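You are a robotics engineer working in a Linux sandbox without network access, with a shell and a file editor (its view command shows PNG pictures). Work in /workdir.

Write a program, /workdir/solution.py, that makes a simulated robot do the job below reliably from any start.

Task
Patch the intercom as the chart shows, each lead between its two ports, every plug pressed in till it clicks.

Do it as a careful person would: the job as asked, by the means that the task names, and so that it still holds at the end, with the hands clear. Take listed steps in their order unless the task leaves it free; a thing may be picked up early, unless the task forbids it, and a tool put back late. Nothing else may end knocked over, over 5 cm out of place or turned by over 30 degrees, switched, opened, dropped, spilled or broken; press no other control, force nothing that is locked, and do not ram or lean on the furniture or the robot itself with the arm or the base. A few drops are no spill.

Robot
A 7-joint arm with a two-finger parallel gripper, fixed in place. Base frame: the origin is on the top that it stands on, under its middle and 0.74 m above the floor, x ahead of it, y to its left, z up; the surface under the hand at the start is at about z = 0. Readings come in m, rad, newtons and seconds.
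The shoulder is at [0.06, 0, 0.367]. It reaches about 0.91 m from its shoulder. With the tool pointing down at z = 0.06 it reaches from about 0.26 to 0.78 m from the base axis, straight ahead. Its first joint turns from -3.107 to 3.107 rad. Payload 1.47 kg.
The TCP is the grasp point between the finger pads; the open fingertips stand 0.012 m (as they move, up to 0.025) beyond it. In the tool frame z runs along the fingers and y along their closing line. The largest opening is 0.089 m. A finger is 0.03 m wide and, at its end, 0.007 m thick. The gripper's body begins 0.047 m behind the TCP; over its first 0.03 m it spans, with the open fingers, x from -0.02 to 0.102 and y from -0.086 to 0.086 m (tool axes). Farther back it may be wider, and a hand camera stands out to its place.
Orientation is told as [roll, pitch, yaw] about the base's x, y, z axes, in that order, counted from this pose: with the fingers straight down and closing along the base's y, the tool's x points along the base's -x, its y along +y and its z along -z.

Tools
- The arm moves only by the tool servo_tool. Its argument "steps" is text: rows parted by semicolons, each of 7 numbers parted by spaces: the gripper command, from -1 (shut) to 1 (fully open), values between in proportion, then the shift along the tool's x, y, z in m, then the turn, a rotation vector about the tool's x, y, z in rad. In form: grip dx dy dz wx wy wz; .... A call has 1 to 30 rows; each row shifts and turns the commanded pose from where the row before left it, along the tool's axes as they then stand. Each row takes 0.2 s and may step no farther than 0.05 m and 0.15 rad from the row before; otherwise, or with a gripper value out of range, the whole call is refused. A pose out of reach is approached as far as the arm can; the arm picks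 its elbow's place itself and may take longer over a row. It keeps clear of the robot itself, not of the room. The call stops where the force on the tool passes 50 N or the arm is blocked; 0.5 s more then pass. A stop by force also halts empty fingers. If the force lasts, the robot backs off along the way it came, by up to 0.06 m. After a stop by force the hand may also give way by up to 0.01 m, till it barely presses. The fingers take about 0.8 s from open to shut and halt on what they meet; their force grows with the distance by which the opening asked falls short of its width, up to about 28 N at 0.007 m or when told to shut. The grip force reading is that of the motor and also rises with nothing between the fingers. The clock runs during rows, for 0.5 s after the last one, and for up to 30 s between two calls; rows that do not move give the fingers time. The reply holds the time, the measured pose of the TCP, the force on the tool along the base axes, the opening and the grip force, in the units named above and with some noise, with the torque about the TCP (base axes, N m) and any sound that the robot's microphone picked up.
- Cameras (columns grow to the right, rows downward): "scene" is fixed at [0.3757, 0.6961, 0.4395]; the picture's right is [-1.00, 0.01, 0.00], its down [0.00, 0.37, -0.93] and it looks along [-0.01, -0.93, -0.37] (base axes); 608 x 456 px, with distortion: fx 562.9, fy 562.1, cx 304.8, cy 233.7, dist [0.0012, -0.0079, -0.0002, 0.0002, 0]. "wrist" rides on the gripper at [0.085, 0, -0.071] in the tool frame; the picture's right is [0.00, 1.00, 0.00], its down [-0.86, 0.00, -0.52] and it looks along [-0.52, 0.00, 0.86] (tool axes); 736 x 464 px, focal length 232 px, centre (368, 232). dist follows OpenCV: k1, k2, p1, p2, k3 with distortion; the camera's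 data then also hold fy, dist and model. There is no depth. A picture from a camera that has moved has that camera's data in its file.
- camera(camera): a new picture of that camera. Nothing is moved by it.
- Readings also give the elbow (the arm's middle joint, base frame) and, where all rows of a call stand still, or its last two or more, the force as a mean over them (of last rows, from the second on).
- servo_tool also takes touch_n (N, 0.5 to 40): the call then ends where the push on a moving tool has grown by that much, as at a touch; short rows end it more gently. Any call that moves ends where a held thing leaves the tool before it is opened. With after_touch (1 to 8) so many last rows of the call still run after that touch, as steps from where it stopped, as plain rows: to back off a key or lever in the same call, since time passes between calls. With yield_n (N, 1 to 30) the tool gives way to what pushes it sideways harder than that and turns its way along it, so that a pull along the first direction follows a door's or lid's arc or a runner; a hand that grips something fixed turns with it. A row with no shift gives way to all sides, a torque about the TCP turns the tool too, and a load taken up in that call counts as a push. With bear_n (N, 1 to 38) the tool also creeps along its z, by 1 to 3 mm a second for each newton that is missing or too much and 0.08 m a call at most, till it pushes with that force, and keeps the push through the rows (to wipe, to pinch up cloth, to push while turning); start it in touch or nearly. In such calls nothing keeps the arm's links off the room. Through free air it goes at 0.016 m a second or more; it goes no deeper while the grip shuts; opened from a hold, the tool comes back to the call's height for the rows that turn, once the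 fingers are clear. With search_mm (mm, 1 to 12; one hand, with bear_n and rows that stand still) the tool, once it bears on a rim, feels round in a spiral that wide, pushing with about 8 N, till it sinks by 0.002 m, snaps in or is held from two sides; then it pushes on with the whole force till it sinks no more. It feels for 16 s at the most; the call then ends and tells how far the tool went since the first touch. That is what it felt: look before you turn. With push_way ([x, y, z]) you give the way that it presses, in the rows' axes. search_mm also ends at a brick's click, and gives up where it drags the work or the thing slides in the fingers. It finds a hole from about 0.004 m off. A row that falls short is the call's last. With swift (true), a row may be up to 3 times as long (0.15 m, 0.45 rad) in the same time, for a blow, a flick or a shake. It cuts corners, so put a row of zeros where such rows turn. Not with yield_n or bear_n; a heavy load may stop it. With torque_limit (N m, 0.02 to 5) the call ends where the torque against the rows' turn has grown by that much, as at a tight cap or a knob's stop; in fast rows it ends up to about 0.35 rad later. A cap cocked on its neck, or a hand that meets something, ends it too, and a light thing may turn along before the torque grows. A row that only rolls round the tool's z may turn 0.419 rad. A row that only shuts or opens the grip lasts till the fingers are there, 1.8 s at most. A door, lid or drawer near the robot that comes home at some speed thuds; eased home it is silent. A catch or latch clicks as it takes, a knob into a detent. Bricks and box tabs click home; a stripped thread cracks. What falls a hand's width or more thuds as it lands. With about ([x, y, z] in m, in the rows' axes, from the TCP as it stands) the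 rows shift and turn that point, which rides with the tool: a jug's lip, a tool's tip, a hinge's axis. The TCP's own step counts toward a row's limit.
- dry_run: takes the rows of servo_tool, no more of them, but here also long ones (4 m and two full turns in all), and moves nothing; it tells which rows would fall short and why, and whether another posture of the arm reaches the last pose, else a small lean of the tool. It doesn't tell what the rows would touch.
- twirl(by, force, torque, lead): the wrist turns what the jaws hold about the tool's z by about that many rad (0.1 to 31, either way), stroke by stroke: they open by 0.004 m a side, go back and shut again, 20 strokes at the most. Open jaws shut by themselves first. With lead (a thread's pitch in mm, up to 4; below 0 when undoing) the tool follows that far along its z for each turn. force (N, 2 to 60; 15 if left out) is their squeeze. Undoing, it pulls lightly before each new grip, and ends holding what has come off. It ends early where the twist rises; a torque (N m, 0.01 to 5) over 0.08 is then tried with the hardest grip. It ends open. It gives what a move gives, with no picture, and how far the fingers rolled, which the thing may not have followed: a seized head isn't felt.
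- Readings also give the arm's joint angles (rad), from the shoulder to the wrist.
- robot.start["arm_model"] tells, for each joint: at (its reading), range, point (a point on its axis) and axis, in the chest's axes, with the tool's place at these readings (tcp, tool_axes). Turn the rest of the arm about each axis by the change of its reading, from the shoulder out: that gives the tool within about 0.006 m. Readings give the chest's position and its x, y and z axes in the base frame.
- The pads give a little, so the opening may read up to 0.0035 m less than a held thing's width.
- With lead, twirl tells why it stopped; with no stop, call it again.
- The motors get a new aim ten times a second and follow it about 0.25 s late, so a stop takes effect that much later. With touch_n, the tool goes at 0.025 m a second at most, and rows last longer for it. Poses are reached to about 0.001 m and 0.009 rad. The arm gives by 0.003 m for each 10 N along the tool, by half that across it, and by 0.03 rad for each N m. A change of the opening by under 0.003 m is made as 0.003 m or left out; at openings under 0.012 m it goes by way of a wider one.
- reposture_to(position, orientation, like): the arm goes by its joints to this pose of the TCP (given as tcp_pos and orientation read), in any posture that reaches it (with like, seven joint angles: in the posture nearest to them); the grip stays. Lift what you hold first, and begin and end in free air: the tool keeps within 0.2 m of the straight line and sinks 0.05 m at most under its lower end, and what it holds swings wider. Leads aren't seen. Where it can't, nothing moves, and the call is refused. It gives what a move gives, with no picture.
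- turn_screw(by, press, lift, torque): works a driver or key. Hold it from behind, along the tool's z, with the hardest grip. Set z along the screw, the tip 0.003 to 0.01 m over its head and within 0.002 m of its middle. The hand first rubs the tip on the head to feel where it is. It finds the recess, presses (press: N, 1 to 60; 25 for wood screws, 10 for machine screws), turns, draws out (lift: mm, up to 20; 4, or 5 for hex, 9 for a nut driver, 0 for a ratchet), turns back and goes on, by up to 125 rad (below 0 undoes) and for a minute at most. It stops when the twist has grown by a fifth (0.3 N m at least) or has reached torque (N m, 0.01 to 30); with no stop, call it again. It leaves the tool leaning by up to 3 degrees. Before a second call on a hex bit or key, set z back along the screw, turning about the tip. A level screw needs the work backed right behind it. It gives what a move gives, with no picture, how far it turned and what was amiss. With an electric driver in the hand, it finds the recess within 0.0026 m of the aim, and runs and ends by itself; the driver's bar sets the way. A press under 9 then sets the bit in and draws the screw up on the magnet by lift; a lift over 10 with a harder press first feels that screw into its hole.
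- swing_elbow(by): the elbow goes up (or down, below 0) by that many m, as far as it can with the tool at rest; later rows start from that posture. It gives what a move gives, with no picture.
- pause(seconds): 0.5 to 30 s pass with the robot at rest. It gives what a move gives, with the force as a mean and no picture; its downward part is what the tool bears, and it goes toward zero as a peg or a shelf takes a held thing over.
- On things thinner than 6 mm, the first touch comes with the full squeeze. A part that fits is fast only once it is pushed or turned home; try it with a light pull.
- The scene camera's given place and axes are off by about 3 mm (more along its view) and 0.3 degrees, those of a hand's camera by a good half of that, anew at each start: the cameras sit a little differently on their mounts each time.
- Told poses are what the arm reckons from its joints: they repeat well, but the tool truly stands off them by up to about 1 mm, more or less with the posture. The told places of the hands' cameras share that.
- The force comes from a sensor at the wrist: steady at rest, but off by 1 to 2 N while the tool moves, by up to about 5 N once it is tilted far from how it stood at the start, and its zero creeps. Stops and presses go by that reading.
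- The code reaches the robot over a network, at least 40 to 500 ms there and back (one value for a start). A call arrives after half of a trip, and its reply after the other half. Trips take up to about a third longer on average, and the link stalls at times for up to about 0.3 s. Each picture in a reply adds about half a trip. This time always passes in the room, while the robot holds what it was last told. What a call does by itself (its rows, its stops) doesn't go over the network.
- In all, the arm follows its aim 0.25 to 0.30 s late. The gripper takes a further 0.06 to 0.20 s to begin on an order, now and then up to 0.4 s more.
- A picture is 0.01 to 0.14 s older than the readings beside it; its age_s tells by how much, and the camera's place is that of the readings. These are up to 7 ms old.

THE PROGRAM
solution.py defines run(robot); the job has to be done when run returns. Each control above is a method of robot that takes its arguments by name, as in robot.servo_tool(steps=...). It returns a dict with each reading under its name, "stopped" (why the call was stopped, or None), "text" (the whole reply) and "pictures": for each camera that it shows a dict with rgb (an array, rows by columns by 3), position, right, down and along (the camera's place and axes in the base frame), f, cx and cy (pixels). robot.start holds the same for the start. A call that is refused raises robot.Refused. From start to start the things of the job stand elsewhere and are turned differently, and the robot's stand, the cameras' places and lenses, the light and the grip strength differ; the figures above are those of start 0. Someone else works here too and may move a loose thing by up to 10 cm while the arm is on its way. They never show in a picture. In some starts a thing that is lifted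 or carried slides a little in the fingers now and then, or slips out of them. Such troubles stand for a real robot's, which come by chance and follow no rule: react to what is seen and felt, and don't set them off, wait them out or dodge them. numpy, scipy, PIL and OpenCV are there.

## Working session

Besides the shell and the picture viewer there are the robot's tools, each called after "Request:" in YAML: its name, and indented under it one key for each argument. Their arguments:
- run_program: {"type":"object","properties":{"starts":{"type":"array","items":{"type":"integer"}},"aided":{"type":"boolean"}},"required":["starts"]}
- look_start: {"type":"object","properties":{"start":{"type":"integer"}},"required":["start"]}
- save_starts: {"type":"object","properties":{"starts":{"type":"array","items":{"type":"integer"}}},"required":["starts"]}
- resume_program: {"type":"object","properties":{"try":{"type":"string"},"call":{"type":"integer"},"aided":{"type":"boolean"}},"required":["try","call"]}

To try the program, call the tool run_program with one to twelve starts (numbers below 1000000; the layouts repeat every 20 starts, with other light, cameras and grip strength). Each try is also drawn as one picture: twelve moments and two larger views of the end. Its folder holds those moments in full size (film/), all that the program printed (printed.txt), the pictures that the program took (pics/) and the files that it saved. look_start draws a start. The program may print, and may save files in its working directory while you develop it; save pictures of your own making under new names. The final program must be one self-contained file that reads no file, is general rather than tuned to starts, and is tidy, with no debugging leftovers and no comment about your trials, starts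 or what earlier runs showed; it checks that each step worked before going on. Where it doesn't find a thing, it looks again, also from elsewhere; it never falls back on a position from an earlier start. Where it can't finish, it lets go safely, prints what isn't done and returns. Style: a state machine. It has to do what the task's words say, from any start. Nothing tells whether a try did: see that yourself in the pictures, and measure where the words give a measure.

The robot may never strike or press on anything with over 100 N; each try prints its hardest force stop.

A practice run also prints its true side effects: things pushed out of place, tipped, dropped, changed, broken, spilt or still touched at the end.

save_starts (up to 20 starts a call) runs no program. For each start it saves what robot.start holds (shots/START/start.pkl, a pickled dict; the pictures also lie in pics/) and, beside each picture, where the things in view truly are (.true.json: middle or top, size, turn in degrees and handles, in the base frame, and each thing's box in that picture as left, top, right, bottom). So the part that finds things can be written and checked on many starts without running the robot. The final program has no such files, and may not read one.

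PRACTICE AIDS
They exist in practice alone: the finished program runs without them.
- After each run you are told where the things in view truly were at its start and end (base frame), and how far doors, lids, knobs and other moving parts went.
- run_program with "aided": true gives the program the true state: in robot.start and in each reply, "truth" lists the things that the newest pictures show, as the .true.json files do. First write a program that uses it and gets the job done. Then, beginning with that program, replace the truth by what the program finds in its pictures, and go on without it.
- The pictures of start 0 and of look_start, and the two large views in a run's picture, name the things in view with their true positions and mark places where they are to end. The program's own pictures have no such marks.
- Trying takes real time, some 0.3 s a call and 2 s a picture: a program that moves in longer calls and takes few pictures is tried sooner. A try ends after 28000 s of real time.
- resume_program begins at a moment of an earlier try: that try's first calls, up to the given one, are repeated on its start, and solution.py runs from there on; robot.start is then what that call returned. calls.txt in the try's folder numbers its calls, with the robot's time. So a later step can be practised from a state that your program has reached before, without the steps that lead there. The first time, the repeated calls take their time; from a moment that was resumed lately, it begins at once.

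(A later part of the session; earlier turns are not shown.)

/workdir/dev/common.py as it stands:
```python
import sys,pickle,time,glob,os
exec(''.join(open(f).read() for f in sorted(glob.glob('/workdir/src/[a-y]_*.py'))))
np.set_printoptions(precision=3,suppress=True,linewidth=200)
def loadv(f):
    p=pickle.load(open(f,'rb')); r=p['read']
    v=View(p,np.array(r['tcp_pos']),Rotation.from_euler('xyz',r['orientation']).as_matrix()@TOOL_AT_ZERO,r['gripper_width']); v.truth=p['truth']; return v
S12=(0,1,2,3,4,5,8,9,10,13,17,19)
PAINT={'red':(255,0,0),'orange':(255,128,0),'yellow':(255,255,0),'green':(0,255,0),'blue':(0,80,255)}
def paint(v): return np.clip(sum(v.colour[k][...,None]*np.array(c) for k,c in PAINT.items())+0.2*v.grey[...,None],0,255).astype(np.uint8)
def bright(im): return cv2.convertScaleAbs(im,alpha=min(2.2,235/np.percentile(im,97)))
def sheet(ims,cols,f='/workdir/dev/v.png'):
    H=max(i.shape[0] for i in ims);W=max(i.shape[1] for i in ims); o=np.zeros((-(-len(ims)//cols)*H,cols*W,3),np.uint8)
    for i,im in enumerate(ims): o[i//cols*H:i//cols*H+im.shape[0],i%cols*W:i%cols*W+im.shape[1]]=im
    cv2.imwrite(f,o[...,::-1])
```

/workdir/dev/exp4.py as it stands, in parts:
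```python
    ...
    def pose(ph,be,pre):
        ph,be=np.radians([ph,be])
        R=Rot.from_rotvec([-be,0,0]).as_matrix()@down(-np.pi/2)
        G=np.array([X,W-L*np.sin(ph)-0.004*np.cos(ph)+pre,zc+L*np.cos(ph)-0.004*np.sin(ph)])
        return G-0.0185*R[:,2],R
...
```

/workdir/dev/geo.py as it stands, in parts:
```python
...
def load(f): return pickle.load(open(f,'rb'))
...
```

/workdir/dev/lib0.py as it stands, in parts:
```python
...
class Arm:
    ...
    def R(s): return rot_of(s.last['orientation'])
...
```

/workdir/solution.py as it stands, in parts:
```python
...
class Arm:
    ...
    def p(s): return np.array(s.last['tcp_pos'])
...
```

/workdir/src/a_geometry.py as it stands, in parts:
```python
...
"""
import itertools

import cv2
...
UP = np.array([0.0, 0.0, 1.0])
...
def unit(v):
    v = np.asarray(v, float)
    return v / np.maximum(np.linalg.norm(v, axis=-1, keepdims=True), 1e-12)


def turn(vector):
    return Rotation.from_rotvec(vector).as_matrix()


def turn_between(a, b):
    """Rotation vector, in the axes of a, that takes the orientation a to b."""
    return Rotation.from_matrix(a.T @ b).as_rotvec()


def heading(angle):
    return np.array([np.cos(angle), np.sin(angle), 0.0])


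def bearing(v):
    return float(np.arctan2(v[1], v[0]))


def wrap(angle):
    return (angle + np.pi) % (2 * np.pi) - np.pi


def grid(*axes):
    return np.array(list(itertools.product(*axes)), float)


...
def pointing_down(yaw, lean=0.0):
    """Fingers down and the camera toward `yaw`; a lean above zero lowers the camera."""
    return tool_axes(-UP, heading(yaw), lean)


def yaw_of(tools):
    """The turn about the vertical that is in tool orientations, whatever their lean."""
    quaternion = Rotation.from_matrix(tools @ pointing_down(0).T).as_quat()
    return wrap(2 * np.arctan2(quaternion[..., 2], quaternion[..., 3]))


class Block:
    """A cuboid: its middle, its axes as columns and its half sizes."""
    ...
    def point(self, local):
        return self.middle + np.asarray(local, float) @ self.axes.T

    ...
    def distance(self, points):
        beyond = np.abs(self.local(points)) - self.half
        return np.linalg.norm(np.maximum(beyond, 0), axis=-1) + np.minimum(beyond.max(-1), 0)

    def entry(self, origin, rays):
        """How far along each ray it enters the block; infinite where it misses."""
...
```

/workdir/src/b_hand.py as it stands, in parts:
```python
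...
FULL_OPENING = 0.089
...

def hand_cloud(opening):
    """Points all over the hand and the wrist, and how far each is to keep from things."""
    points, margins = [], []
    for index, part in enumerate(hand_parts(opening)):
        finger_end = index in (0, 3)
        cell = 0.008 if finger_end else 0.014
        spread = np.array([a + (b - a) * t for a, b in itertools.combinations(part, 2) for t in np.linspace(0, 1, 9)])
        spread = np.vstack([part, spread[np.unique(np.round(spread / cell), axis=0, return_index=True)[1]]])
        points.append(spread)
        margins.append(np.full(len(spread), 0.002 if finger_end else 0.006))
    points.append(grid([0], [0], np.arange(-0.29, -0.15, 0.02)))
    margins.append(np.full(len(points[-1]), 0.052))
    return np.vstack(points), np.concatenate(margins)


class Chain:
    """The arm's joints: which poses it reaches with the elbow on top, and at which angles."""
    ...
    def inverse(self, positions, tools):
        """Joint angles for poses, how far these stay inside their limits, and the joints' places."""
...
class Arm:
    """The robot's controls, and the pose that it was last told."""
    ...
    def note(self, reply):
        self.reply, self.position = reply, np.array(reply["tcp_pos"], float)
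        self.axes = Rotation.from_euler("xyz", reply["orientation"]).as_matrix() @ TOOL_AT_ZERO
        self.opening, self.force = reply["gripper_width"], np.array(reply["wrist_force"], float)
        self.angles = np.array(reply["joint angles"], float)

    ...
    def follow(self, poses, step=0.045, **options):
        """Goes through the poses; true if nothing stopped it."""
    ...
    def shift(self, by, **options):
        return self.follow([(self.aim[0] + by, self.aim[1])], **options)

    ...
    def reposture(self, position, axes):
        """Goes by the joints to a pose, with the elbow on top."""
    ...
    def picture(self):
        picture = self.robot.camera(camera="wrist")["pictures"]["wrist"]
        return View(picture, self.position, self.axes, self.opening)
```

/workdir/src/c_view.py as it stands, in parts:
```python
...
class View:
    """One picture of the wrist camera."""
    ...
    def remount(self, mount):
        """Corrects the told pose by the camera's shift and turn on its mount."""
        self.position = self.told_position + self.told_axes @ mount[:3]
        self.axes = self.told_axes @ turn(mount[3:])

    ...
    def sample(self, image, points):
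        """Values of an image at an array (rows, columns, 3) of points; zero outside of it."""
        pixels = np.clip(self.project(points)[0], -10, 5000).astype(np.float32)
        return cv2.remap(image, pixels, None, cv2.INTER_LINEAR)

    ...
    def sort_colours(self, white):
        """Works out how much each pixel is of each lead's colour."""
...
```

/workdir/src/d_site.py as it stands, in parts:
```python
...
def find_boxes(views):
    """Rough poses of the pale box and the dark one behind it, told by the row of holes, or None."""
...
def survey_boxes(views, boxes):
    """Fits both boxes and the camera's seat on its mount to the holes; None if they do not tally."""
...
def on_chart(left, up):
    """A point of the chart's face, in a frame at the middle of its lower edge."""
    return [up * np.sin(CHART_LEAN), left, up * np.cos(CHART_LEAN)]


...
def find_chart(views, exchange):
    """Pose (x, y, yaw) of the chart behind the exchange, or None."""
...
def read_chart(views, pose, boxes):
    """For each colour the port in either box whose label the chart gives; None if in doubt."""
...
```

```bash
cd /workdir/src; cat > e_room.py <<'E'
# ------------------------------------------------------------------------- what the hand must avoid

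STAND = [Block([-0.105, 0.043, 0.085], np.eye(3), [0.245, 0.174, 0.015]),
         Block([0.03, 0, 0.035], np.eye(3), [0.11, 0.08, 0.035])]
WALL_BEHIND = 0.33


class Site:
    """The table and what stands on it, as far as it is known."""

    def __init__(self, chain):
        self.chain, self.boxes, self.chart = chain, [], None
        self.seated = {}

    def chart_blocks(self):
        if self.chart is None:
            return []
        foot, axes = self.chart * [1, 1, 0], turn(self.chart[2] * UP)
        return [Block(foot + axes @ on_chart(0, 0.152), axes @ turn([0, CHART_LEAN, 0]), [0.002, 0.21, 0.153]),
                Block(foot + axes @ [0.097, 0, 0], axes, [0.097, 0.21, 0.003])]

    def opaque(self):
        return self.boxes + STAND + self.chart_blocks()[:1]

    def tall_things(self):
        """Blocks that the arm's links could touch, each with a margin."""
        if self.chart is None:
            return [(Block([0, 0, 0], np.eye(3), [2, 2, 0.27]), 0)]
        exchange = self.boxes[1]
        wall = Block(exchange.point([WALL_BEHIND + 0.2, 0, 0]), exchange.axes, [0.2, 1.5, 1.5])
        return [(self.chart_blocks()[0], 0.012), (wall, 0.005)]

    def obstacles(self, airborne):
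        """Blocks with margins; `airborne` adds the space that loose cables may take."""
        found = self.tall_things() + [(block, 0.003) for block in STAND + self.chart_blocks()[1:]]
        found.append((Block(self.chain.foot + 0.27 * UP, np.eye(3), [0, 0, 0.15]), 0.066))
        for box in self.boxes:
            found += [(box, 0), (Block(box.middle * [1, 1, 0], box.axes, [0.012, 0.156, 0.007]), 0)]
        for b, port in self.seated:
            found.append((Block(self.boxes[b].ports[port], self.boxes[b].axes, [0.007, 0.008, 0.038]), 0))
        if airborne:
            found.append((Block([0, 0, 0], np.eye(3), [2, 2, 0.04]), 0))
            if self.boxes:
                top = 0.115 if self.seated else 0.065
                found.append((Block(self.between_boxes(), self.boxes[0].axes, [0.13, 0.16, top]), 0))
        return found

    def between_boxes(self):
        return (self.boxes[0].middle + self.boxes[1].middle) / 2 * [1, 1, 0]

    def clearance(self, positions, tools, cloud, airborne=False):
        """For each pose of the tool, how much room is left beyond the margins."""
        local, margins = cloud
        points = positions[:, None] + local @ tools.transpose(0, 2, 1)
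        room = (points[..., 2] - np.maximum(margins - 0.002, 0)).min(1) + 0.0003
        for block, margin in self.obstacles(airborne):
            near = block.distance(points[:, ::8]).min(1) < margin + 0.09
            if near.any():
                room[near] = np.minimum(room[near], (block.distance(points[near]) - margins).min(1) - margin)
        return room

    def reachable(self, positions, tools, spare=0.04):
        """Whether the arm reaches each pose with its links clear, and its joint angles there."""
        angles, room, joints = self.chain.inverse(positions, tools)
        links = np.stack([joints[:, 5], joints[:, 6], (joints[:, 3] + 2 * joints[:, 5]) / 3], 1)
        good = room > spare
        for block, margin in self.tall_things():
            good &= block.distance(links).min(1) > margin + 0.06
        return good, angles

    def crossing(self, start, goal, sweep, bulge):
        """Poses along an arc round the robot, with the hand turning by `sweep`."""
        (a, a_axes), (b, b_axes), foot = start, goal, self.chain.foot
        yaws = yaw_of(a_axes), yaw_of(b_axes)
        leans = [turn_between(pointing_down(yaw), axes) for yaw, axes in zip(yaws, (a_axes, b_axes))]
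        polar = np.array([[np.linalg.norm((p - foot)[:2]), bearing(p - foot), p[2]] for p in (a, b)])
        count = 2 + int(max((np.linalg.norm(b - a) + 2 * abs(bulge)) / 0.03, abs(sweep) / 0.125,
                            np.linalg.norm(leans[1] - leans[0]) / 0.125))
        poses = []
        for t in np.linspace(0, 1, count):
            radius, angle, z = polar[0] + t * (polar[1] - polar[0])
            poses.append((foot + (radius + bulge * np.sin(np.pi * t)) * heading(angle) + z * UP,
                          pointing_down(yaws[0] + t * sweep) @ turn(leans[0] + t * (leans[1] - leans[0]))))
        return poses

    def route(self, start, goal, cloud, last_joint, ceiling=0.42):
        """Poses that lead up, across and down from start to goal without a touch, or None."""
        short = wrap(yaw_of(goal[1]) - yaw_of(start[1]))
        low = min(start[0][2], goal[0][2])
        heights = [low] + [z for z in np.arange(0.10, ceiling + 0.01, 0.04) if z > low + 0.02]
        ways = [(height + 0.5 * abs(bulge) + 0.03 * abs(sweep), height, sweep, bulge) for height in heights
                for sweep in (short, short - np.copysign(2 * np.pi, short)) for bulge in (0, 0.06, -0.08)]
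        for _, height, sweep, bulge in sorted(ways):
            ends = [(np.array([*p[:2], max(p[2], height)]), axes) for p, axes in (start, goal)]
            across = self.crossing(*ends, sweep, bulge)
            positions, tools = (np.array(part) for part in zip(*across))
            if self.clearance(positions[1:], tools[1:], cloud, airborne=True).min() < 0:
                continue
            good, angles = self.reachable(positions[1:], tools[1:], 0.01)
            if not good.all() or np.abs(np.diff(angles[:, 6], prepend=last_joint)).max() > 2.5:
                continue
            rise = [across[0]] * 2 if ends[0][0][2] > start[0][2] + 0.005 else []
            sink = [across[-1], goal] if ends[1][0][2] > goal[0][2] + 0.005 else []
            return rise + across[1:] + sink + [goal]
        return None

    def viewpoints(self, target, distance, half_size, now, earlier=(), toward=None, yaw=None):
        """Poses of the tool from which the camera sees the target past the fingers, the best first."""
        yaw = yaw_of(now[1]) if yaw is None else yaw
        options = grid(np.radians(np.arange(0, 360, 30)), np.radians([36, 24, 8]),
                       yaw + np.radians([0, -30, 30, -60, 60, -90, 90, -135, 135, 180]), [1, 1.15, 1.35, 1.6, 2])
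        azimuth, off, yaws, factor = options.T
        sight = np.column_stack([np.sin(off) * np.cos(yaw + azimuth), np.sin(off) * np.sin(yaw + azimuth), np.cos(off)])
        ahead = np.arctan2(-sight[:, 0] * np.cos(yaws) - sight[:, 1] * np.sin(yaws), sight[:, 2])
        leeway = np.maximum(0.4 - half_size / (distance * factor), 0)
        lean = np.clip(0, -ahead - 0.19 - leeway, -ahead - 0.19 + leeway)
        tools = turn(yaws[:, None] * UP) @ turn(lean[:, None] * [0, 1, 0]) @ pointing_down(0)
        cameras = target + sight * distance * factor[:, None]
        positions = cameras - tools @ [0.085, 0, -0.071]
        cost = 1.5 * (factor - 1) + 0.3 * np.abs(yaws - yaw) + 0.3 * np.abs(lean) - 0.6 * off
        cost += 0.5 * np.linalg.norm(positions - now[0], axis=1)
        for position in earlier:
            cost += 2.0 * np.maximum(0, 1 - np.arccos(np.clip(sight @ unit(position - target), -1, 1))) ** 2
        if toward is not None:
            cost += 3.0 * np.linalg.norm(sight - toward, axis=1)
        for block in self.opaque():
            cost += 2.0 * np.isfinite(block.entry(target + 0.006 * sight, sight))
        cloud, order = hand_cloud(0.03), np.argsort(cost)
        for chunk in np.array_split(order, len(order) // 60):
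            chunk = chunk[self.clearance(positions[chunk], tools[chunk], cloud, airborne=True) > 0]
            if len(chunk):
                for index in chunk[self.reachable(positions[chunk], tools[chunk], 0.12)[0]]:
                    yield positions[index], tools[index]


E
python3 - <<'E'
s=open('a_geometry.py').read()
s=s.replace('import itertools\n','import functools\nimport itertools\n')
open('a_geometry.py','w').write(s)
s=open('b_hand.py').read()
s=s.replace('def hand_cloud(','@functools.lru_cache\ndef hand_cloud(')
open('b_hand.py','w').write(s)
E
cat > ../dev/exp9.py <<'E'
import pickle,time
class J:
    def __init__(s,robot):
        s.robot=robot; s.arm=Arm(robot); s.site=Site(s.arm.chain); s.mount=np.zeros(6); s.white=None; s.n=0
    def pic(s,tag):
        r=s.robot.camera(camera='wrist'); p=r['pictures']['wrist']; a=s.arm
        d=dict(p); d['read']={k:v for k,v in a.reply.items() if k!='pictures'}; d['truth']=r.get('truth'); d['mount']=s.mount; d['white']=s.white
        d['boxes']=[b.pose for b in s.site.boxes]; d['chart']=s.site.chart
        pickle.dump(d,open(f'{s.n:03d}_{tag}.pkl','wb')); s.n+=1; s.truth=d['truth']
        v=View(p,a.position,a.axes,a.opening); v.remount(s.mount)
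        if s.white is not None: v.sort_colours(s.white)
        return v
    def look(s,tag,target,distance,half,**k):
        a=s.arm; t=time.process_time()
        for i,goal in enumerate(itertools.islice(s.site.viewpoints(target,distance,half,a.aim,**k),6)):
            way=s.site.route(a.aim,goal,hand_cloud(0.03),a.angles[6])
            if way is None: continue
            t=time.process_time()-t; ok=a.follow(way)
            q=a.chain.inverse(goal[0][None],goal[1][None])[0][0]
            if not ok or np.abs(q-a.angles).max()>0.5: print(tag,i,ok,a.reply['stopped'],'cpu',round(t,1),goal[0].round(2),a.angles.round(1),q.round(1))
            return s.pic(tag)
        print('no view',tag)
def run(robot):
    j=J(robot); a=j.arm; site=j.site
    a.grip=2*0.03/FULL_OPENING-1; a.shift([0,0,max(0,0.38-a.position[2])])
    V=[]
    for b in np.radians([-75,-25,25,75])*(1 if a.position[1]<0 else -1):
        a.reposture(a.chain.foot+0.33*heading(b)+0.38*UP,pointing_down(b,-0.4)); V.append(j.pic('o'))
    site.boxes=find_boxes(V); room=site.boxes[0]
    P=room.point(grid([.012,.02],np.linspace(-.12,.12,20),[.015]))
    j.white=np.median(np.vstack([v.sample(v.rgb,P[None])[0][v.sample(v.clear,P[None])[0]>.99] for v in V]),0)
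    for v in V: v.sort_colours(j.white)
    site.chart=find_chart(V,site.boxes[1]); print(room.pose.round(3),site.chart.round(3),read_chart(V,site.chart,site.boxes))
    mid=site.between_boxes()+0.04*UP; C=[]
    turns=[-1.57,0,1.57,2.9] if a.position[1]<0 else [1.57,0,-1.57,-2.9]
    for t in turns:
        C.append(j.look('c',mid,0.23,0.09,yaw=room.pose[2]+t,toward=UP))
    r=survey_boxes(C,site.boxes)
    if r is None: print('survey failed')
    else: site.boxes,j.mount=r; print([b.pose.round(4) for b in site.boxes],(j.mount*1000).round(1))
    for v in V+C: v.remount(j.mount)
    site.chart=find_chart(V+C,site.boxes[1]); print(read_chart(V+C,site.chart,site.boxes)); 
    T={}
    for f in range(4):
        for t in pickle.load(open(f'{f:03d}_o.pkl','rb'))['truth']:
            if 'plug' in t['name']: T[t['name'].split()[0]]=np.array(t['centre'])
    for k in sorted(T,key=lambda k:T[k][1]*turns[0]*-1):
        E=[]
        for i in range(3):
            v=j.look(k,T[k],0.22,0.03,earlier=E)
            if v: E.append(v.position)
    print(a.reply['time'],a.angles)
E
cat > ../dev/build.sh <<'E'
#!/bin/sh
cat /workdir/src/[a-y]_*.py "$@" > /workdir/solution.py && python3 -c "import ast;ast.parse(open('/workdir/solution.py').read())"
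E
chmod +x ../dev/build.sh; ../dev/build.sh ../dev/exp9.py; cd ../dev; cat > t_route.py <<'E'
from common import *
st=pickle.load(open('../shots/9/start.pkl','rb')); ch=Chain(st); site=Site(ch)
site.boxes=[Box([.2,-.1,0],'room'),Box([.34,-.1,0],'exchange')]; site.chart=np.array([.427,-.194,.17])
print(len(hand_cloud(.03)[0]),np.array(st['chest axes']))
now=(ch.foot+0.33*heading(1.3)+0.38*UP,pointing_down(1.3,-0.4)); j7=0
for t in[1.57,0,-1.57,-2.9]:
    t0=time.time(); g=next(site.viewpoints(site.between_boxes()+.04*UP,.23,.09,now,yaw=t,toward=UP)); t1=time.time(); w=site.route(now,g,hand_cloud(.03),j7)
    q=ch.inverse(g[0][None],g[1][None]); print(t,g[0],yaw_of(g[1]),g[1][:,2],q[:2],None if w is None else len(w),t1-t0,time.time()-t1); now=g; j7=q[0][0,6]
E
python3 t_route.py
```

```text
679 [[ 1.  0.  0.]
 [-0.  1.  0.]
 [ 0.  0.  1.]]
1.57 [ 0.27  -0.15   0.193] 1.5700000000000003 [ 0.     0.042 -0.999] (array([[-0.641, -0.503,  0.   ,  2.928,  0.049,  0.743, -2.248]]), array([0.231])) 19 0.02653670310974121 0.01372528076171875
0 [ 0.257 -0.154  0.192] 1.0471975511965974 [ 0.03   0.052 -0.998] (array([[-0.7  , -0.549,  0.   ,  2.966,  0.088,  0.737, -1.812]]), array([0.193])) 6 0.03380155563354492 0.010584831237792969
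-1.57 [ 0.298 -0.039  0.188] -1.57 [ 0.    -0.111 -0.994] (array([[-0.091, -0.601,  0.   ,  3.018, -0.168,  0.722,  1.606]]), array([0.141])) 22 0.03160881996154785 0.014975547790527344
-2.9 [ 0.317 -0.072  0.192] -2.8999999999999995 [-0.058 -0.014 -0.998] (array([[-0.255, -0.43 ,  0.   ,  2.875, -0.042,  0.75 ,  2.677]]), array([0.284])) 12 0.022500038146972656 0.012979507446289062
```

Request:
run_program:
  starts: [6,7,11,12,14,15,16,18]
  aided: true

```text
start 6: the program ran to its end; ended at 106 s after 51 calls; force stops 0; side effects: none; picture: runs/013_start6/film.png
truly, at the start (base frame, m): red patch lead middle [0.231, 0.469, 0.003]; red plug middle [0.124, 0.516, 0.007], turned -103.0 degrees; red plug middle [0.114, 0.475, 0.007], turned -103.0 degrees; blue patch lead middle [0.331, 0.0, 0.003]; blue plug middle [0.238, 0.07, 0.007], turned -117.0 degrees; blue plug middle [0.219, 0.032, 0.007], turned -117.0 degrees; yellow patch lead middle [0.239, 0.41, 0.005]; yellow plug middle [0.154, 0.405, 0.007], turned -117.0 degrees; yellow plug middle [0.135, 0.368, 0.007], turned -117.0 degrees; green patch lead middle [0.39, -0.125, 0.003]; green plug middle [0.291, -0.063, 0.007], turned -112.0 degrees; green plug middle [0.275, -0.102, 0.007], turned -112.0 degrees; orange patch lead middle [0.214, 0.637, 0.003]; orange plug middle [0.097, 0.642, 0.007], turned -82.0 degrees; orange plug middle [0.103, 0.6, 0.007], turned -82.0 degrees
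truly, at the end (base frame, m): red patch lead middle [0.231, 0.469, 0.003]; red plug middle [0.124, 0.516, 0.007], turned -103.0 degrees; red plug middle [0.114, 0.475, 0.007], turned -103.0 degrees; blue patch lead middle [0.331, 0.0, 0.003]; blue plug middle [0.238, 0.07, 0.007], turned -117.0 degrees; blue plug middle [0.219, 0.032, 0.007], turned -117.0 degrees; yellow patch lead middle [0.239, 0.41, 0.005]; yellow plug middle [0.154, 0.405, 0.007], turned -117.0 degrees; yellow plug middle [0.135, 0.368, 0.007], turned -117.0 degrees; green patch lead middle [0.39, -0.125, 0.003]; green plug middle [0.291, -0.063, 0.007], turned -112.0 degrees; green plug middle [0.275, -0.102, 0.007], turned -112.0 degrees; orange patch lead middle [0.214, 0.637, 0.003]; orange plug middle [0.097, 0.642, 0.007], turned -82.0 degrees; orange plug middle [0.103, 0.6, 0.007], turned -82.0 degrees; patch chart middle [0.611, 0.195, 0.133], turned -93.0 degrees
[0.248 0.299 0.004] [ 0.515  0.202 -0.052] None
survey failed
None
orange 0 False None cpu 0.1 [0.1  0.71 0.11] [ 1.4  1.2  0.4  0.8 -0.4  1.2 -1.7] [ 1.5  1.2  0.   0.8 -0.   1.2 -1.9]
red 0 True None cpu 0.0 [0.1  0.36 0.11] [ 0.9  0.2  0.5  2.6 -0.2  0.4 -1.3] [ 1.5  0.1  0.   2.6  0.   0.4 -1.4]
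red 0 True None cpu 0.1 [0.23 0.39 0.12] [ 0.5  0.4  0.5  2.3  0.2  0.6 -2. ] [ 1.1  0.3  0.   2.3  0.5  0.6 -2.2]
blue 0 True None cpu 0.1 [0.39 0.02 0.09] [-0.7  0.3  0.7  2.6  0.   0.6 -2.4] [-0.   0.2  0.   2.6  0.4  0.6 -2.7]
green 0 True None cpu 0.0 [ 0.37 -0.04  0.11] [-0.8 -0.   0.7  2.8  0.   0.3 -2.5] [-0.1 -0.   0.   2.8  0.   0.3 -2.5]
green 0 False None cpu 0.0 [ 0.43 -0.18  0.09] [-0.8  0.4  0.4  2.2 -0.5  0.8  2.9] [-0.4  0.4  0.   2.3 -0.2  0.7  2.7]
105.6 [-0.84   0.433  0.45   2.246 -0.504  0.791  2.899]

start 7: the program ran to its end; ended at 116 s after 51 calls; force stops 0; side effects: none; picture: runs/013_start7/film.png
truly, at the start (base frame, m): red patch lead middle [0.49, 0.131, 0.004]; red plug middle [0.376, 0.157, 0.007], turned -92.0 degrees; red plug middle [0.374, 0.115, 0.007], turned -92.0 degrees; blue patch lead middle [0.404, -0.497, 0.003]; blue plug middle [0.289, -0.477, 0.007], turned -90.0 degrees; blue plug middle [0.289, -0.519, 0.007], turned -90.0 degrees; yellow patch lead middle [0.338, 0.034, 0.003]; yellow plug middle [0.221, 0.041, 0.007], turned -83.0 degrees; yellow plug middle [0.226, -0.001, 0.007], turned -83.0 degrees; green patch lead middle [0.272, -0.533, 0.003]; green plug middle [0.157, -0.525, 0.007], turned -50.0 degrees; green plug middle [0.184, -0.557, 0.007], turned -50.0 degrees; orange patch lead middle [0.383, 0.158, 0.018]; orange plug middle [0.289, 0.172, 0.007], turned -103.0 degrees; orange plug middle [0.279, 0.131, 0.007], turned -103.0 degrees
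truly, at the end (base frame, m): red patch lead middle [0.49, 0.131, 0.004]; red plug middle [0.376, 0.157, 0.007], turned -92.0 degrees; red plug middle [0.374, 0.115, 0.007], turned -92.0 degrees; blue patch lead middle [0.404, -0.497, 0.003]; blue plug middle [0.289, -0.477, 0.007], turned -90.0 degrees; blue plug middle [0.289, -0.519, 0.007], turned -90.0 degrees; yellow patch lead middle [0.338, 0.034, 0.003]; green patch lead middle [0.272, -0.533, 0.003]; green plug middle [0.157, -0.525, 0.007], turned -50.0 degrees; green plug middle [0.184, -0.557, 0.007], turned -50.0 degrees; orange patch lead middle [0.383, 0.158, 0.018]
[ 0.249 -0.251  0.013] [ 0.517 -0.175 -0.004] None
c 0 True None cpu 0.0 [ 0.32 -0.3   0.19] [ 0.8 -0.6 -1.6  2.4 -0.7  0.9 -1.9] [-0.9  0.   0.   2.5  0.   0.7 -2.5]
c 0 True None cpu 0.0 [ 0.27 -0.25  0.19] [ 0.1 -0.4 -1.   2.7 -0.5  0.7 -0.5] [-0.9 -0.3  0.   2.8  0.1  0.6 -0.9]
c 0 True None cpu 0.0 [ 0.32 -0.2   0.19] [-0.1 -0.3 -0.6  2.7 -0.3  0.7  1.1] [-0.6 -0.3  0.   2.8 -0.1  0.6  1. ]
[array([ 0.2496, -0.2497,  0.0068]), array([ 0.3895, -0.2493,  0.005 ])] [ 1.7  0.9  1.4  0.7 -0.8 -0.8]
None
yellow 0 True None cpu 0.3 [ 0.38 -0.07  0.08] [ 1.6 -0.9 -2.   2.3 -0.7  1.1 -2.1] [-0.3  0.4  0.   2.4  0.3  0.9 -2.9]
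blue 0 True None cpu 0.4 [ 0.32 -0.46  0.12] [ 1.8 -0.5 -2.9  2.1 -0.2  0.5  3. ] [-1.1  0.5  0.   2.1  0.1  0.5  2.8]
blue 0 True None cpu 0.1 [ 0.26 -0.67  0.11] [ 1.7 -1.1 -2.8  0.9 -0.3  1.1  2.8] [-1.3  1.1  0.   1.   0.   1.1  2.6]
blue 0 False None cpu 0.2 [ 0.44 -0.57  0.11] [ 1.6 -1.2 -2.2  1.  -0.9  1.2 -0.5] [-1.   1.   0.   1.1  0.   1.  -2.8]
green 0 True None cpu 0.1 [ 0.14 -0.66  0.11] [ 1.2 -1.2 -2.2  1.2 -0.9  1.2 -0.8] [-1.5  0.9  0.   1.3  0.   0.9 -1.2]
green 0 True None cpu 0.0 [ 0.19 -0.44  0.11] [ 0.8 -0.7 -2.1  2.2 -1.   0.8 -0.4] [-1.3  0.4  0.   2.3 -0.   0.5 -1. ]
green 0 True None cpu 0.0 [ 0.02 -0.52  0.08] [ 0.2 -1.2 -2.   2.  -0.8  0.7 -1.2] [-1.8  0.6  0.   2.   0.9  0.7 -2.3]
115.5 [ 0.244 -1.239 -2.026  2.007 -0.829  0.695 -1.159]

start 11: the program ran to its end; ended at 99 s after 49 calls; force stops 0; side effects: none; picture: runs/013_start11/film.png
truly, at the start (base frame, m): red patch lead middle [0.431, 0.193, 0.005]; red plug middle [0.325, 0.14, 0.007], turned -56.0 degrees; red plug middle [0.345, 0.122, 0.007], turned -63.0 degrees; blue patch lead middle [0.327, -0.476, 0.003]; blue plug middle [0.224, -0.421, 0.007], turned -108.0 degrees; blue plug middle [0.212, -0.46, 0.007], turned -108.0 degrees; yellow patch lead middle [0.334, 0.087, 0.003]; yellow plug middle [0.217, 0.077, 0.007], turned -72.0 degrees; yellow plug middle [0.23, 0.037, 0.007], turned -72.0 degrees; green patch lead middle [0.41, -0.516, 0.004]; green plug middle [0.294, -0.525, 0.007], turned -75.0 degrees; green plug middle [0.304, -0.566, 0.007], turned -75.0 degrees; orange patch lead middle [0.408, 0.228, 0.003]; orange plug middle [0.3, 0.265, 0.007], turned -94.0 degrees; orange plug middle [0.289, 0.225, 0.007], turned -97.0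 degrees
truly, at the end (base frame, m): red patch lead middle [0.431, 0.193, 0.005]; red plug middle [0.325, 0.14, 0.007], turned -56.0 degrees; red plug middle [0.345, 0.122, 0.007], turned -63.0 degrees; blue patch lead middle [0.327, -0.476, 0.003]; blue plug middle [0.224, -0.421, 0.007], turned -108.0 degrees; blue plug middle [0.212, -0.46, 0.007], turned -108.0 degrees; yellow patch lead middle [0.334, 0.087, 0.003]; yellow plug middle [0.217, 0.077, 0.007], turned -72.0 degrees; yellow plug middle [0.23, 0.037, 0.007], turned -72.0 degrees; green patch lead middle [0.41, -0.516, 0.004]; green plug middle [0.294, -0.525, 0.007], turned -75.0 degrees; green plug middle [0.304, -0.566, 0.007], turned -75.0 degrees; orange patch lead middle [0.408, 0.228, 0.003]; orange plug middle [0.3, 0.265, 0.007], turned -94.0 degrees; orange plug middle [0.289, 0.225, 0.007], turned -97.0 degrees; patch chart middle [0.578, -0.262, 0.133], turned -97.0 degrees
[ 0.25  -0.203  0.005] [ 0.486 -0.253 -0.133] None
c 0 True None cpu 0.0 [ 0.32 -0.25  0.19] [ 0.6 -0.6 -1.4  2.5 -0.8  0.9 -1.8] [-0.8 -0.1  0.   2.6  0.   0.7 -2.4]
c 0 True None cpu 0.0 [ 0.27 -0.2   0.19] [ 0.  -0.6 -0.9  2.8 -0.6  0.8 -0.3] [-0.8 -0.4  0.   2.9  0.   0.6 -0.8]
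[array([ 0.2509, -0.2004,  0.0005]), array([ 0.3908, -0.2006, -0.0005])] [ 0.1  0.5  1.3 -0.6  0.6  0.4]
None
blue 0 True None cpu 0.0 [ 0.18 -0.31  0.11] [-0.5  0.1 -0.6  2.7  0.1  0.3  1.1] [-1.2  0.1  0.   2.7  0.   0.3  1.2]
blue 0 True None cpu 0.0 [ 0.37 -0.4   0.08] [ 0.   0.8 -0.8  2.1  0.1  0.5  1.7] [-0.8  0.6  0.   2.  -0.8  0.7  2.3]
green 0 True None cpu 0.1 [ 0.28 -0.41  0.11] [-0.6  0.4 -0.5  2.2  0.4  0.5  1. ] [-1.1  0.4  0.   2.3  0.   0.5  1.3]
green 0 False None cpu 0.0 [ 0.4  -0.63  0.11] [-0.9  1.3 -0.4  0.7  0.4  1.2  1.2] [-1.1  1.2  0.   0.7  0.   1.2  1.3]
green 0 True None cpu 0.1 [ 0.42 -0.45  0.08] [-0.1  1.  -0.8  1.7  0.1  0.7  1.7] [-0.7  0.8  0.   1.7 -0.8  0.9  2.2]
98.0 [-0.079  0.986 -0.764  1.745  0.126  0.689  1.663]

start 12: the program crashed; ended at 9 s after 9 calls; force stops 0; side effects: none; picture: runs/013_start12/film.png
truly, at the start (base frame, m): red patch lead middle [0.279, 0.515, 0.009]; red plug middle [0.164, 0.497, 0.007], turned -69.0 degrees; red plug middle [0.179, 0.458, 0.007], turned -69.0 degrees; blue patch lead middle [0.431, -0.117, 0.024]; blue plug middle [0.357, -0.093, 0.007], turned -89.0 degrees; blue plug middle [0.358, -0.135, 0.007], turned -89.0 degrees; yellow patch lead middle [0.286, 0.378, 0.003]; yellow plug middle [0.169, 0.385, 0.007], turned -83.0 degrees; yellow plug middle [0.174, 0.344, 0.007], turned -83.0 degrees; green patch lead middle [0.346, -0.17, 0.003]; green plug middle [0.227, -0.167, 0.007], turned -76.0 degrees; green plug middle [0.237, -0.208, 0.007], turned -76.0 degrees; orange patch lead middle [0.388, 0.497, 0.003]; orange plug middle [0.289, 0.559, 0.007], turned -112.0 degrees; orange plug middle [0.274, 0.519, 0.007], turned -112.0 degrees;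 patch chart middle [0.565, 0.112, 0.133], turned -97.0 degrees
truly, at the end (base frame, m): red patch lead middle [0.279, 0.515, 0.009]; red plug middle [0.164, 0.497, 0.007], turned -69.0 degrees; red plug middle [0.179, 0.458, 0.007], turned -69.0 degrees; blue patch lead middle [0.431, -0.117, 0.024]; blue plug middle [0.357, -0.093, 0.007], turned -89.0 degrees; blue plug middle [0.358, -0.135, 0.007], turned -89.0 degrees; yellow patch lead middle [0.286, 0.378, 0.003]; yellow plug middle [0.169, 0.385, 0.007], turned -83.0 degrees; yellow plug middle [0.174, 0.344, 0.007], turned -83.0 degrees; green patch lead middle [0.346, -0.17, 0.003]; green plug middle [0.227, -0.167, 0.007], turned -76.0 degrees; green plug middle [0.237, -0.208, 0.007], turned -76.0 degrees; orange patch lead middle [0.388, 0.497, 0.003]; orange plug middle [0.289, 0.559, 0.007], turned -112.0 degrees; orange plug middle [0.274, 0.519, 0.007], turned -112.0 degrees; patch chart middle [0.565, 0.112, 0.133], turned -97.0 degrees
Traceback (most recent call last):
  File "solution.py", line 734, in run
    site.chart=find_chart(V,site.boxes[1]); print(room.pose.round(3),site.chart.round(3),read_chart(V,site.chart,site.boxes))
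                                                                     ^^^^^^^^^^^^^^^^
AttributeError: 'NoneType' object has no attribute 'round'

start 14: the program crashed; ended at 9 s after 9 calls; force stops 0; side effects: none; picture: runs/013_start14/film.png
truly, at the start (base frame, m): red patch lead middle [0.411, 0.11, 0.003]; red plug middle [0.317, 0.18, 0.007], turned -116.0 degrees; red plug middle [0.299, 0.142, 0.007], turned -116.0 degrees; blue patch lead middle [0.223, -0.327, 0.003]; blue plug middle [0.142, -0.243, 0.007], turned -124.0 degrees; blue plug middle [0.118, -0.278, 0.007], turned -124.0 degrees; yellow patch lead middle [0.279, 0.009, 0.019]; yellow plug middle [0.197, 0.077, 0.007], turned -122.0 degrees; yellow plug middle [0.174, 0.042, 0.007], turned -122.0 degrees; green patch lead middle [0.313, -0.477, 0.003]; green plug middle [0.218, -0.409, 0.007], turned -115.0 degrees; green plug middle [0.2, -0.447, 0.007], turned -115.0 degrees; orange patch lead middle [0.422, 0.348, 0.003]; orange plug middle [0.309, 0.316, 0.007], turned -64.0 degrees; orange plug middle [0.328, 0.279, 0.007], turned -64.0 degrees; patch chart middle [0.593, -0.115, 0.133], turned -89.0 degrees
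truly, at the end (base frame, m): red patch lead middle [0.411, 0.11, 0.003]; red plug middle [0.317, 0.18, 0.007], turned -116.0 degrees; red plug middle [0.299, 0.142, 0.007], turned -116.0 degrees; blue patch lead middle [0.223, -0.327, 0.003]; blue plug middle [0.142, -0.243, 0.007], turned -124.0 degrees; blue plug middle [0.118, -0.278, 0.007], turned -124.0 degrees; yellow patch lead middle [0.279, 0.009, 0.019]; yellow plug middle [0.197, 0.077, 0.007], turned -122.0 degrees; yellow plug middle [0.174, 0.042, 0.007], turned -122.0 degrees; green patch lead middle [0.313, -0.477, 0.003]; green plug middle [0.218, -0.409, 0.007], turned -115.0 degrees; green plug middle [0.2, -0.447, 0.007], turned -115.0 degrees; orange patch lead middle [0.422, 0.348, 0.003]; orange plug middle [0.309, 0.316, 0.007], turned -64.0 degrees; orange plug middle [0.328, 0.279, 0.007], turned -64.0 degrees
Traceback (most recent call last):
  File "solution.py", line 730, in run
    site.boxes=find_boxes(V); room=site.boxes[0]
                                   ~~~~~~~~~~^^^
TypeError: 'NoneType' object is not subscriptable

start 15: the program crashed; ended at 10 s after 9 calls; force stops 0; side effects: none; picture: runs/013_start15/film.png
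truly, at the start (base frame, m): red patch lead middle [0.285, 0.523, 0.003]; red plug middle [0.177, 0.48, 0.007], turned -58.0 degrees; red plug middle [0.199, 0.445, 0.007], turned -58.0 degrees; blue patch lead middle [0.406, -0.103, 0.003]; blue plug middle [0.303, -0.048, 0.007], turned -108.0 degrees; blue plug middle [0.29, -0.088, 0.007], turned -108.0 degrees; yellow patch lead middle [0.25, 0.317, 0.003]; yellow plug middle [0.156, 0.347, 0.007], turned -125.0 degrees; yellow plug middle [0.132, 0.313, 0.007], turned -125.0 degrees; green patch lead middle [0.46, -0.186, 0.003]; green plug middle [0.345, -0.172, 0.007], turned -87.0 degrees; green plug middle [0.347, -0.214, 0.007], turned -87.0 degrees; orange patch lead middle [0.407, 0.57, 0.004]; orange plug middle [0.308, 0.633, 0.007], turned -111.0 degrees; orange plug middle [0.292, 0.589, 0.007], turned -109.0 degrees
truly, at the end (base frame, m): red patch lead middle [0.285, 0.523, 0.003]; red plug middle [0.177, 0.48, 0.007], turned -58.0 degrees; red plug middle [0.199, 0.445, 0.007], turned -58.0 degrees; blue patch lead middle [0.406, -0.103, 0.003]; blue plug middle [0.303, -0.048, 0.007], turned -108.0 degrees; blue plug middle [0.29, -0.088, 0.007], turned -108.0 degrees; yellow patch lead middle [0.25, 0.317, 0.003]; yellow plug middle [0.156, 0.347, 0.007], turned -125.0 degrees; yellow plug middle [0.132, 0.313, 0.007], turned -125.0 degrees; green patch lead middle [0.46, -0.186, 0.003]; green plug middle [0.345, -0.172, 0.007], turned -87.0 degrees; green plug middle [0.347, -0.214, 0.007], turned -87.0 degrees; orange patch lead middle [0.407, 0.57, 0.004]; orange plug middle [0.308, 0.633, 0.007], turned -111.0 degrees; orange plug middle [0.292, 0.589, 0.007], turned -109.0 degrees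; patch chart middle [0.57, 0.123, 0.133], turned -84.0 degrees
Traceback (most recent call last):
  File "solution.py", line 730, in run
    site.boxes=find_boxes(V); room=site.boxes[0]
                                   ~~~~~~~~~~^^^
TypeError: 'NoneType' object is not subscriptable

start 16: the program crashed; ended at 10 s after 9 calls; force stops 0; side effects: none; picture: runs/013_start16/film.png
truly, at the start (base frame, m): red patch lead middle [0.243, 0.332, 0.008]; red plug middle [0.142, 0.371, 0.007], turned -100.0 degrees; red plug middle [0.135, 0.33, 0.007], turned -100.0 degrees; blue patch lead middle [0.297, -0.049, 0.003]; blue plug middle [0.182, -0.029, 0.007], turned -90.0 degrees; blue plug middle [0.183, -0.071, 0.007], turned -90.0 degrees; yellow patch lead middle [0.394, 0.42, 0.003]; yellow plug middle [0.284, 0.381, 0.007], turned -60.0 degrees; yellow plug middle [0.305, 0.344, 0.007], turned -60.0 degrees; green patch lead middle [0.422, -0.253, 0.003]; green plug middle [0.32, -0.197, 0.007], turned -109.0 degrees; green plug middle [0.307, -0.237, 0.007], turned -109.0 degrees; orange patch lead middle [0.276, 0.528, 0.003]; orange plug middle [0.17, 0.479, 0.007], turned -55.0 degrees; orange plug middle [0.195, 0.445, 0.007], turned -55.0 degrees
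truly, at the end (base frame, m): red patch lead middle [0.243, 0.332, 0.008]; red plug middle [0.142, 0.371, 0.007], turned -100.0 degrees; red plug middle [0.135, 0.33, 0.007], turned -100.0 degrees; blue patch lead middle [0.297, -0.049, 0.003]; blue plug middle [0.182, -0.029, 0.007], turned -90.0 degrees; blue plug middle [0.183, -0.071, 0.007], turned -90.0 degrees; yellow patch lead middle [0.394, 0.42, 0.003]; yellow plug middle [0.284, 0.381, 0.007], turned -60.0 degrees; yellow plug middle [0.305, 0.344, 0.007], turned -60.0 degrees; green patch lead middle [0.422, -0.253, 0.003]; green plug middle [0.32, -0.197, 0.007], turned -109.0 degrees; green plug middle [0.307, -0.237, 0.007], turned -109.0 degrees; orange patch lead middle [0.276, 0.528, 0.003]; orange plug middle [0.17, 0.479, 0.007], turned -55.0 degrees; orange plug middle [0.195, 0.445, 0.007], turned -55.0 degrees; patch chart middle [0.594, 0.072, 0.133], turned -99.0 degrees
Traceback (most recent call last):
  File "solution.py", line 730, in run
    site.boxes=find_boxes(V); room=site.boxes[0]
                                   ~~~~~~~~~~^^^
TypeError: 'NoneType' object is not subscriptable

start 18: the program ran to its end; ended at 89 s after 43 calls; force stops 0; side effects: none; picture: runs/013_start18/film.png
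truly, at the start (base frame, m): red patch lead middle [0.273, 0.141, 0.003]; blue patch lead middle [0.251, -0.317, 0.003]; blue plug middle [0.133, -0.311, 0.007], turned -55.0 degrees; blue plug middle [0.157, -0.346, 0.007], turned -55.0 degrees; yellow patch lead middle [0.351, 0.042, 0.003]; yellow plug middle [0.242, 0.083, 0.007], turned -102.0 degrees; yellow plug middle [0.234, 0.042, 0.007], turned -102.0 degrees; green patch lead middle [0.271, -0.417, 0.003]; green plug middle [0.154, -0.417, 0.007], turned -80.0 degrees; green plug middle [0.161, -0.458, 0.007], turned -80.0 degrees; orange patch lead middle [0.403, 0.265, 0.003]; orange plug middle [0.287, 0.283, 0.007], turned -89.0 degrees; orange plug middle [0.288, 0.241, 0.007], turned -89.0 degrees; patch chart middle [0.617, -0.208, 0.133], turned -92.0 degrees
truly, at the end (base frame, m): red patch lead middle [0.273, 0.141, 0.003]; blue patch lead middle [0.251, -0.317, 0.003]; blue plug middle [0.133, -0.311, 0.007], turned -55.0 degrees; blue plug middle [0.157, -0.346, 0.007], turned -55.0 degrees; yellow patch lead middle [0.351, 0.042, 0.003]; yellow plug middle [0.242, 0.083, 0.007], turned -102.0 degrees; yellow plug middle [0.234, 0.042, 0.007], turned -102.0 degrees; green patch lead middle [0.271, -0.417, 0.003]; green plug middle [0.154, -0.417, 0.007], turned -80.0 degrees; green plug middle [0.161, -0.458, 0.007], turned -80.0 degrees; orange patch lead middle [0.403, 0.265, 0.003]; orange plug middle [0.287, 0.283, 0.007], turned -89.0 degrees; orange plug middle [0.288, 0.241, 0.007], turned -89.0 degrees; patch chart middle [0.617, -0.208, 0.133], turned -92.0 degrees
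[ 0.25  -0.154  0.003] [ 0.523 -0.21  -0.023] None
c 0 True None cpu 0.0 [ 0.32 -0.2   0.19] [ 0.6 -0.7 -1.3  2.6 -0.8  0.9 -1.6] [-0.7 -0.2  0.   2.7  0.1  0.7 -2.3]
c 0 True None cpu 0.0 [ 0.27 -0.15  0.19] [ 0.  -0.7 -0.8  2.9 -0.6  0.8 -0.2] [-0.6 -0.5  0.   3.   0.   0.7 -0.7]
[array([ 0.2489, -0.1491,  0.0055]), array([ 0.3889, -0.1487,  0.0039])] [2.1 0.1 0.4 1.  2.8 1. ]
{'red': [2, 0], 'orange': [1, 4], 'yellow': [0, 2], 'green': [3, 3], 'blue': [4, 1]}
no view orange
no view orange
no view orange
green 0 False None cpu 0.0 [ 0.21 -0.56  0.11] [-1.4  0.7  0.1  1.8 -0.1  0.7  1.6] [-1.3  0.7  0.   1.8  0.   0.7  1.6]
88.6 [-0.796  0.778 -0.145  1.682 -0.429  0.934  2.285]
```

```bash
cd /workdir/dev; cat > t_ov.py <<'E'
from common import *
ims=[]
for s in (12,14,6):
    for f in sorted(glob.glob(f'../runs/013_start{s}/*_o.pkl')): ims.append(cv2.resize(bright(loadv(f).rgb),None,fx=.62,fy=.62,interpolation=cv2.INTER_AREA))
for f in sorted(glob.glob(f'../runs/013_start6/*_c.pkl')): ims.append(cv2.resize(bright(loadv(f).rgb),None,fx=.62,fy=.62,interpolation=cv2.INTER_AREA))
sheet(ims,4)
E
python3 t_ov.py
```

```text
(no output)
```

View /workdir/dev/v.png

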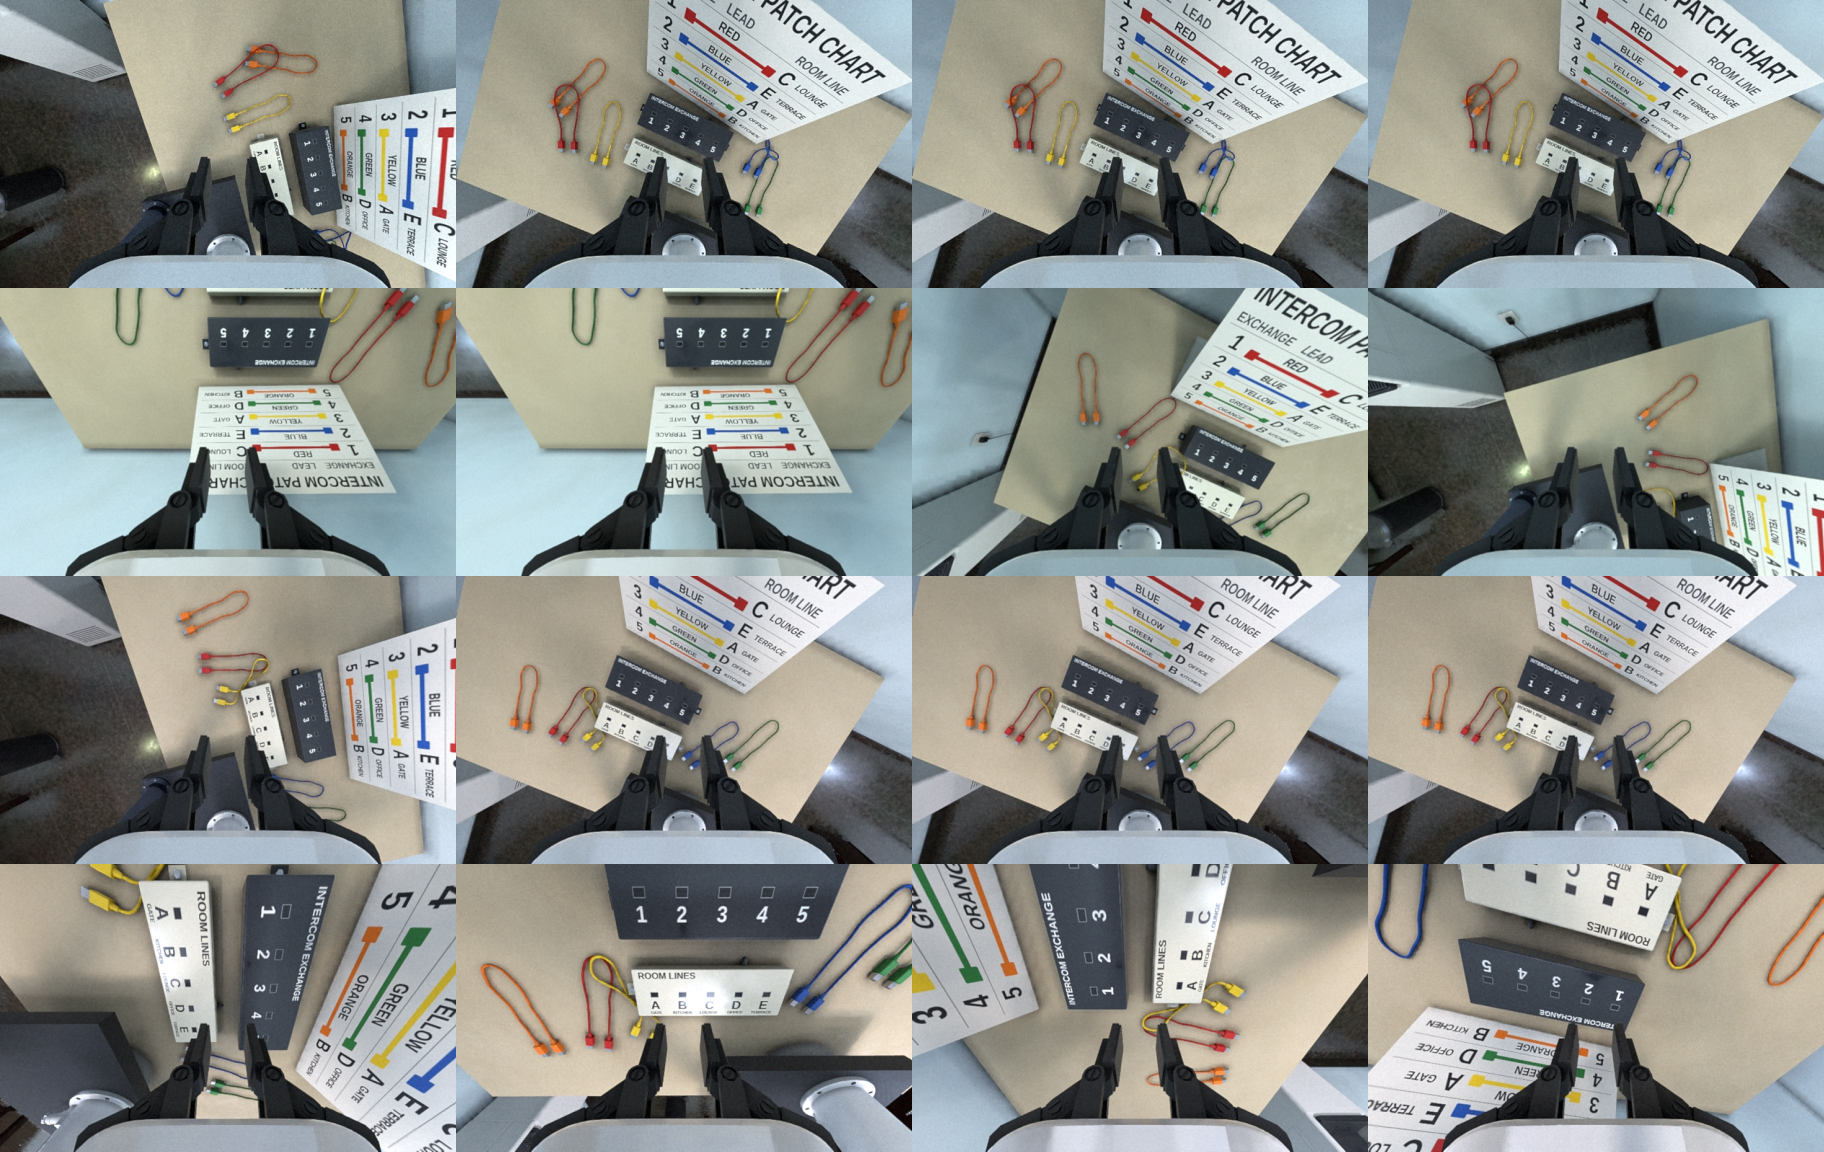

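```bash
cd /workdir/dev; cat > exp10.py <<'E'
def run(robot):
    a=Arm(robot)
    def rp(p,R):
        like=a.chain.inverse(p[None],R[None])[0][0]; t=a.reply['time']
        try:
            a.note(robot.reposture_to(position=p.tolist(),orientation=Rotation.from_matrix(R@TOOL_AT_ZERO).as_euler('xyz').tolist(),like=like.tolist())); a.aim=a.position,a.axes
            print('ok',round(a.reply['time']-t,1),a.angles.round(2),like.round(2))
        except robot.Refused as e: print('REF',like.round(2),str(e)[:300])
    a.shift([0,0,max(0,0.38-a.position[2])]); print(a.angles)
    for b in np.radians([75,25,-25,-75]): rp(a.chain.foot+0.33*heading(b)+0.38*UP,pointing_down(b,-0.4))
    for b in np.radians([-66,-22]): rp(a.chain.foot+0.40*heading(b)+0.36*UP,pointing_down(b,-0.35))
    rp(np.array([0.3,-0.3,0.2]),pointing_down(0))
    rp(np.array([0.32,-0.4,0.12]),pointing_down(0.5,0.2))
    rp(np.array([0.3,-0.4,0.10]),pointing_down(-2.9,0.6))
    a.follow([(np.array([0.3,-0.4,0.16]),a.aim[1]),(np.array([0.3,-0.3,0.16]),pointing_down(-1.5)),(np.array([0.28,0,0.16]),pointing_down(0,0.1))]); print(a.angles,a.reply['elbow'])
    a.note(robot.swing_elbow(by=0.2)); print(a.angles,a.reply['elbow'],a.reply['time'])
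    rp(a.position,a.axes)
    print(robot.dry_run(steps='0 0 0 0.05 0 0 0; 0 -0.12 0 0 0 0 0')['text'][:400])
E
./build.sh exp10.py
```

```text
(no output)
```

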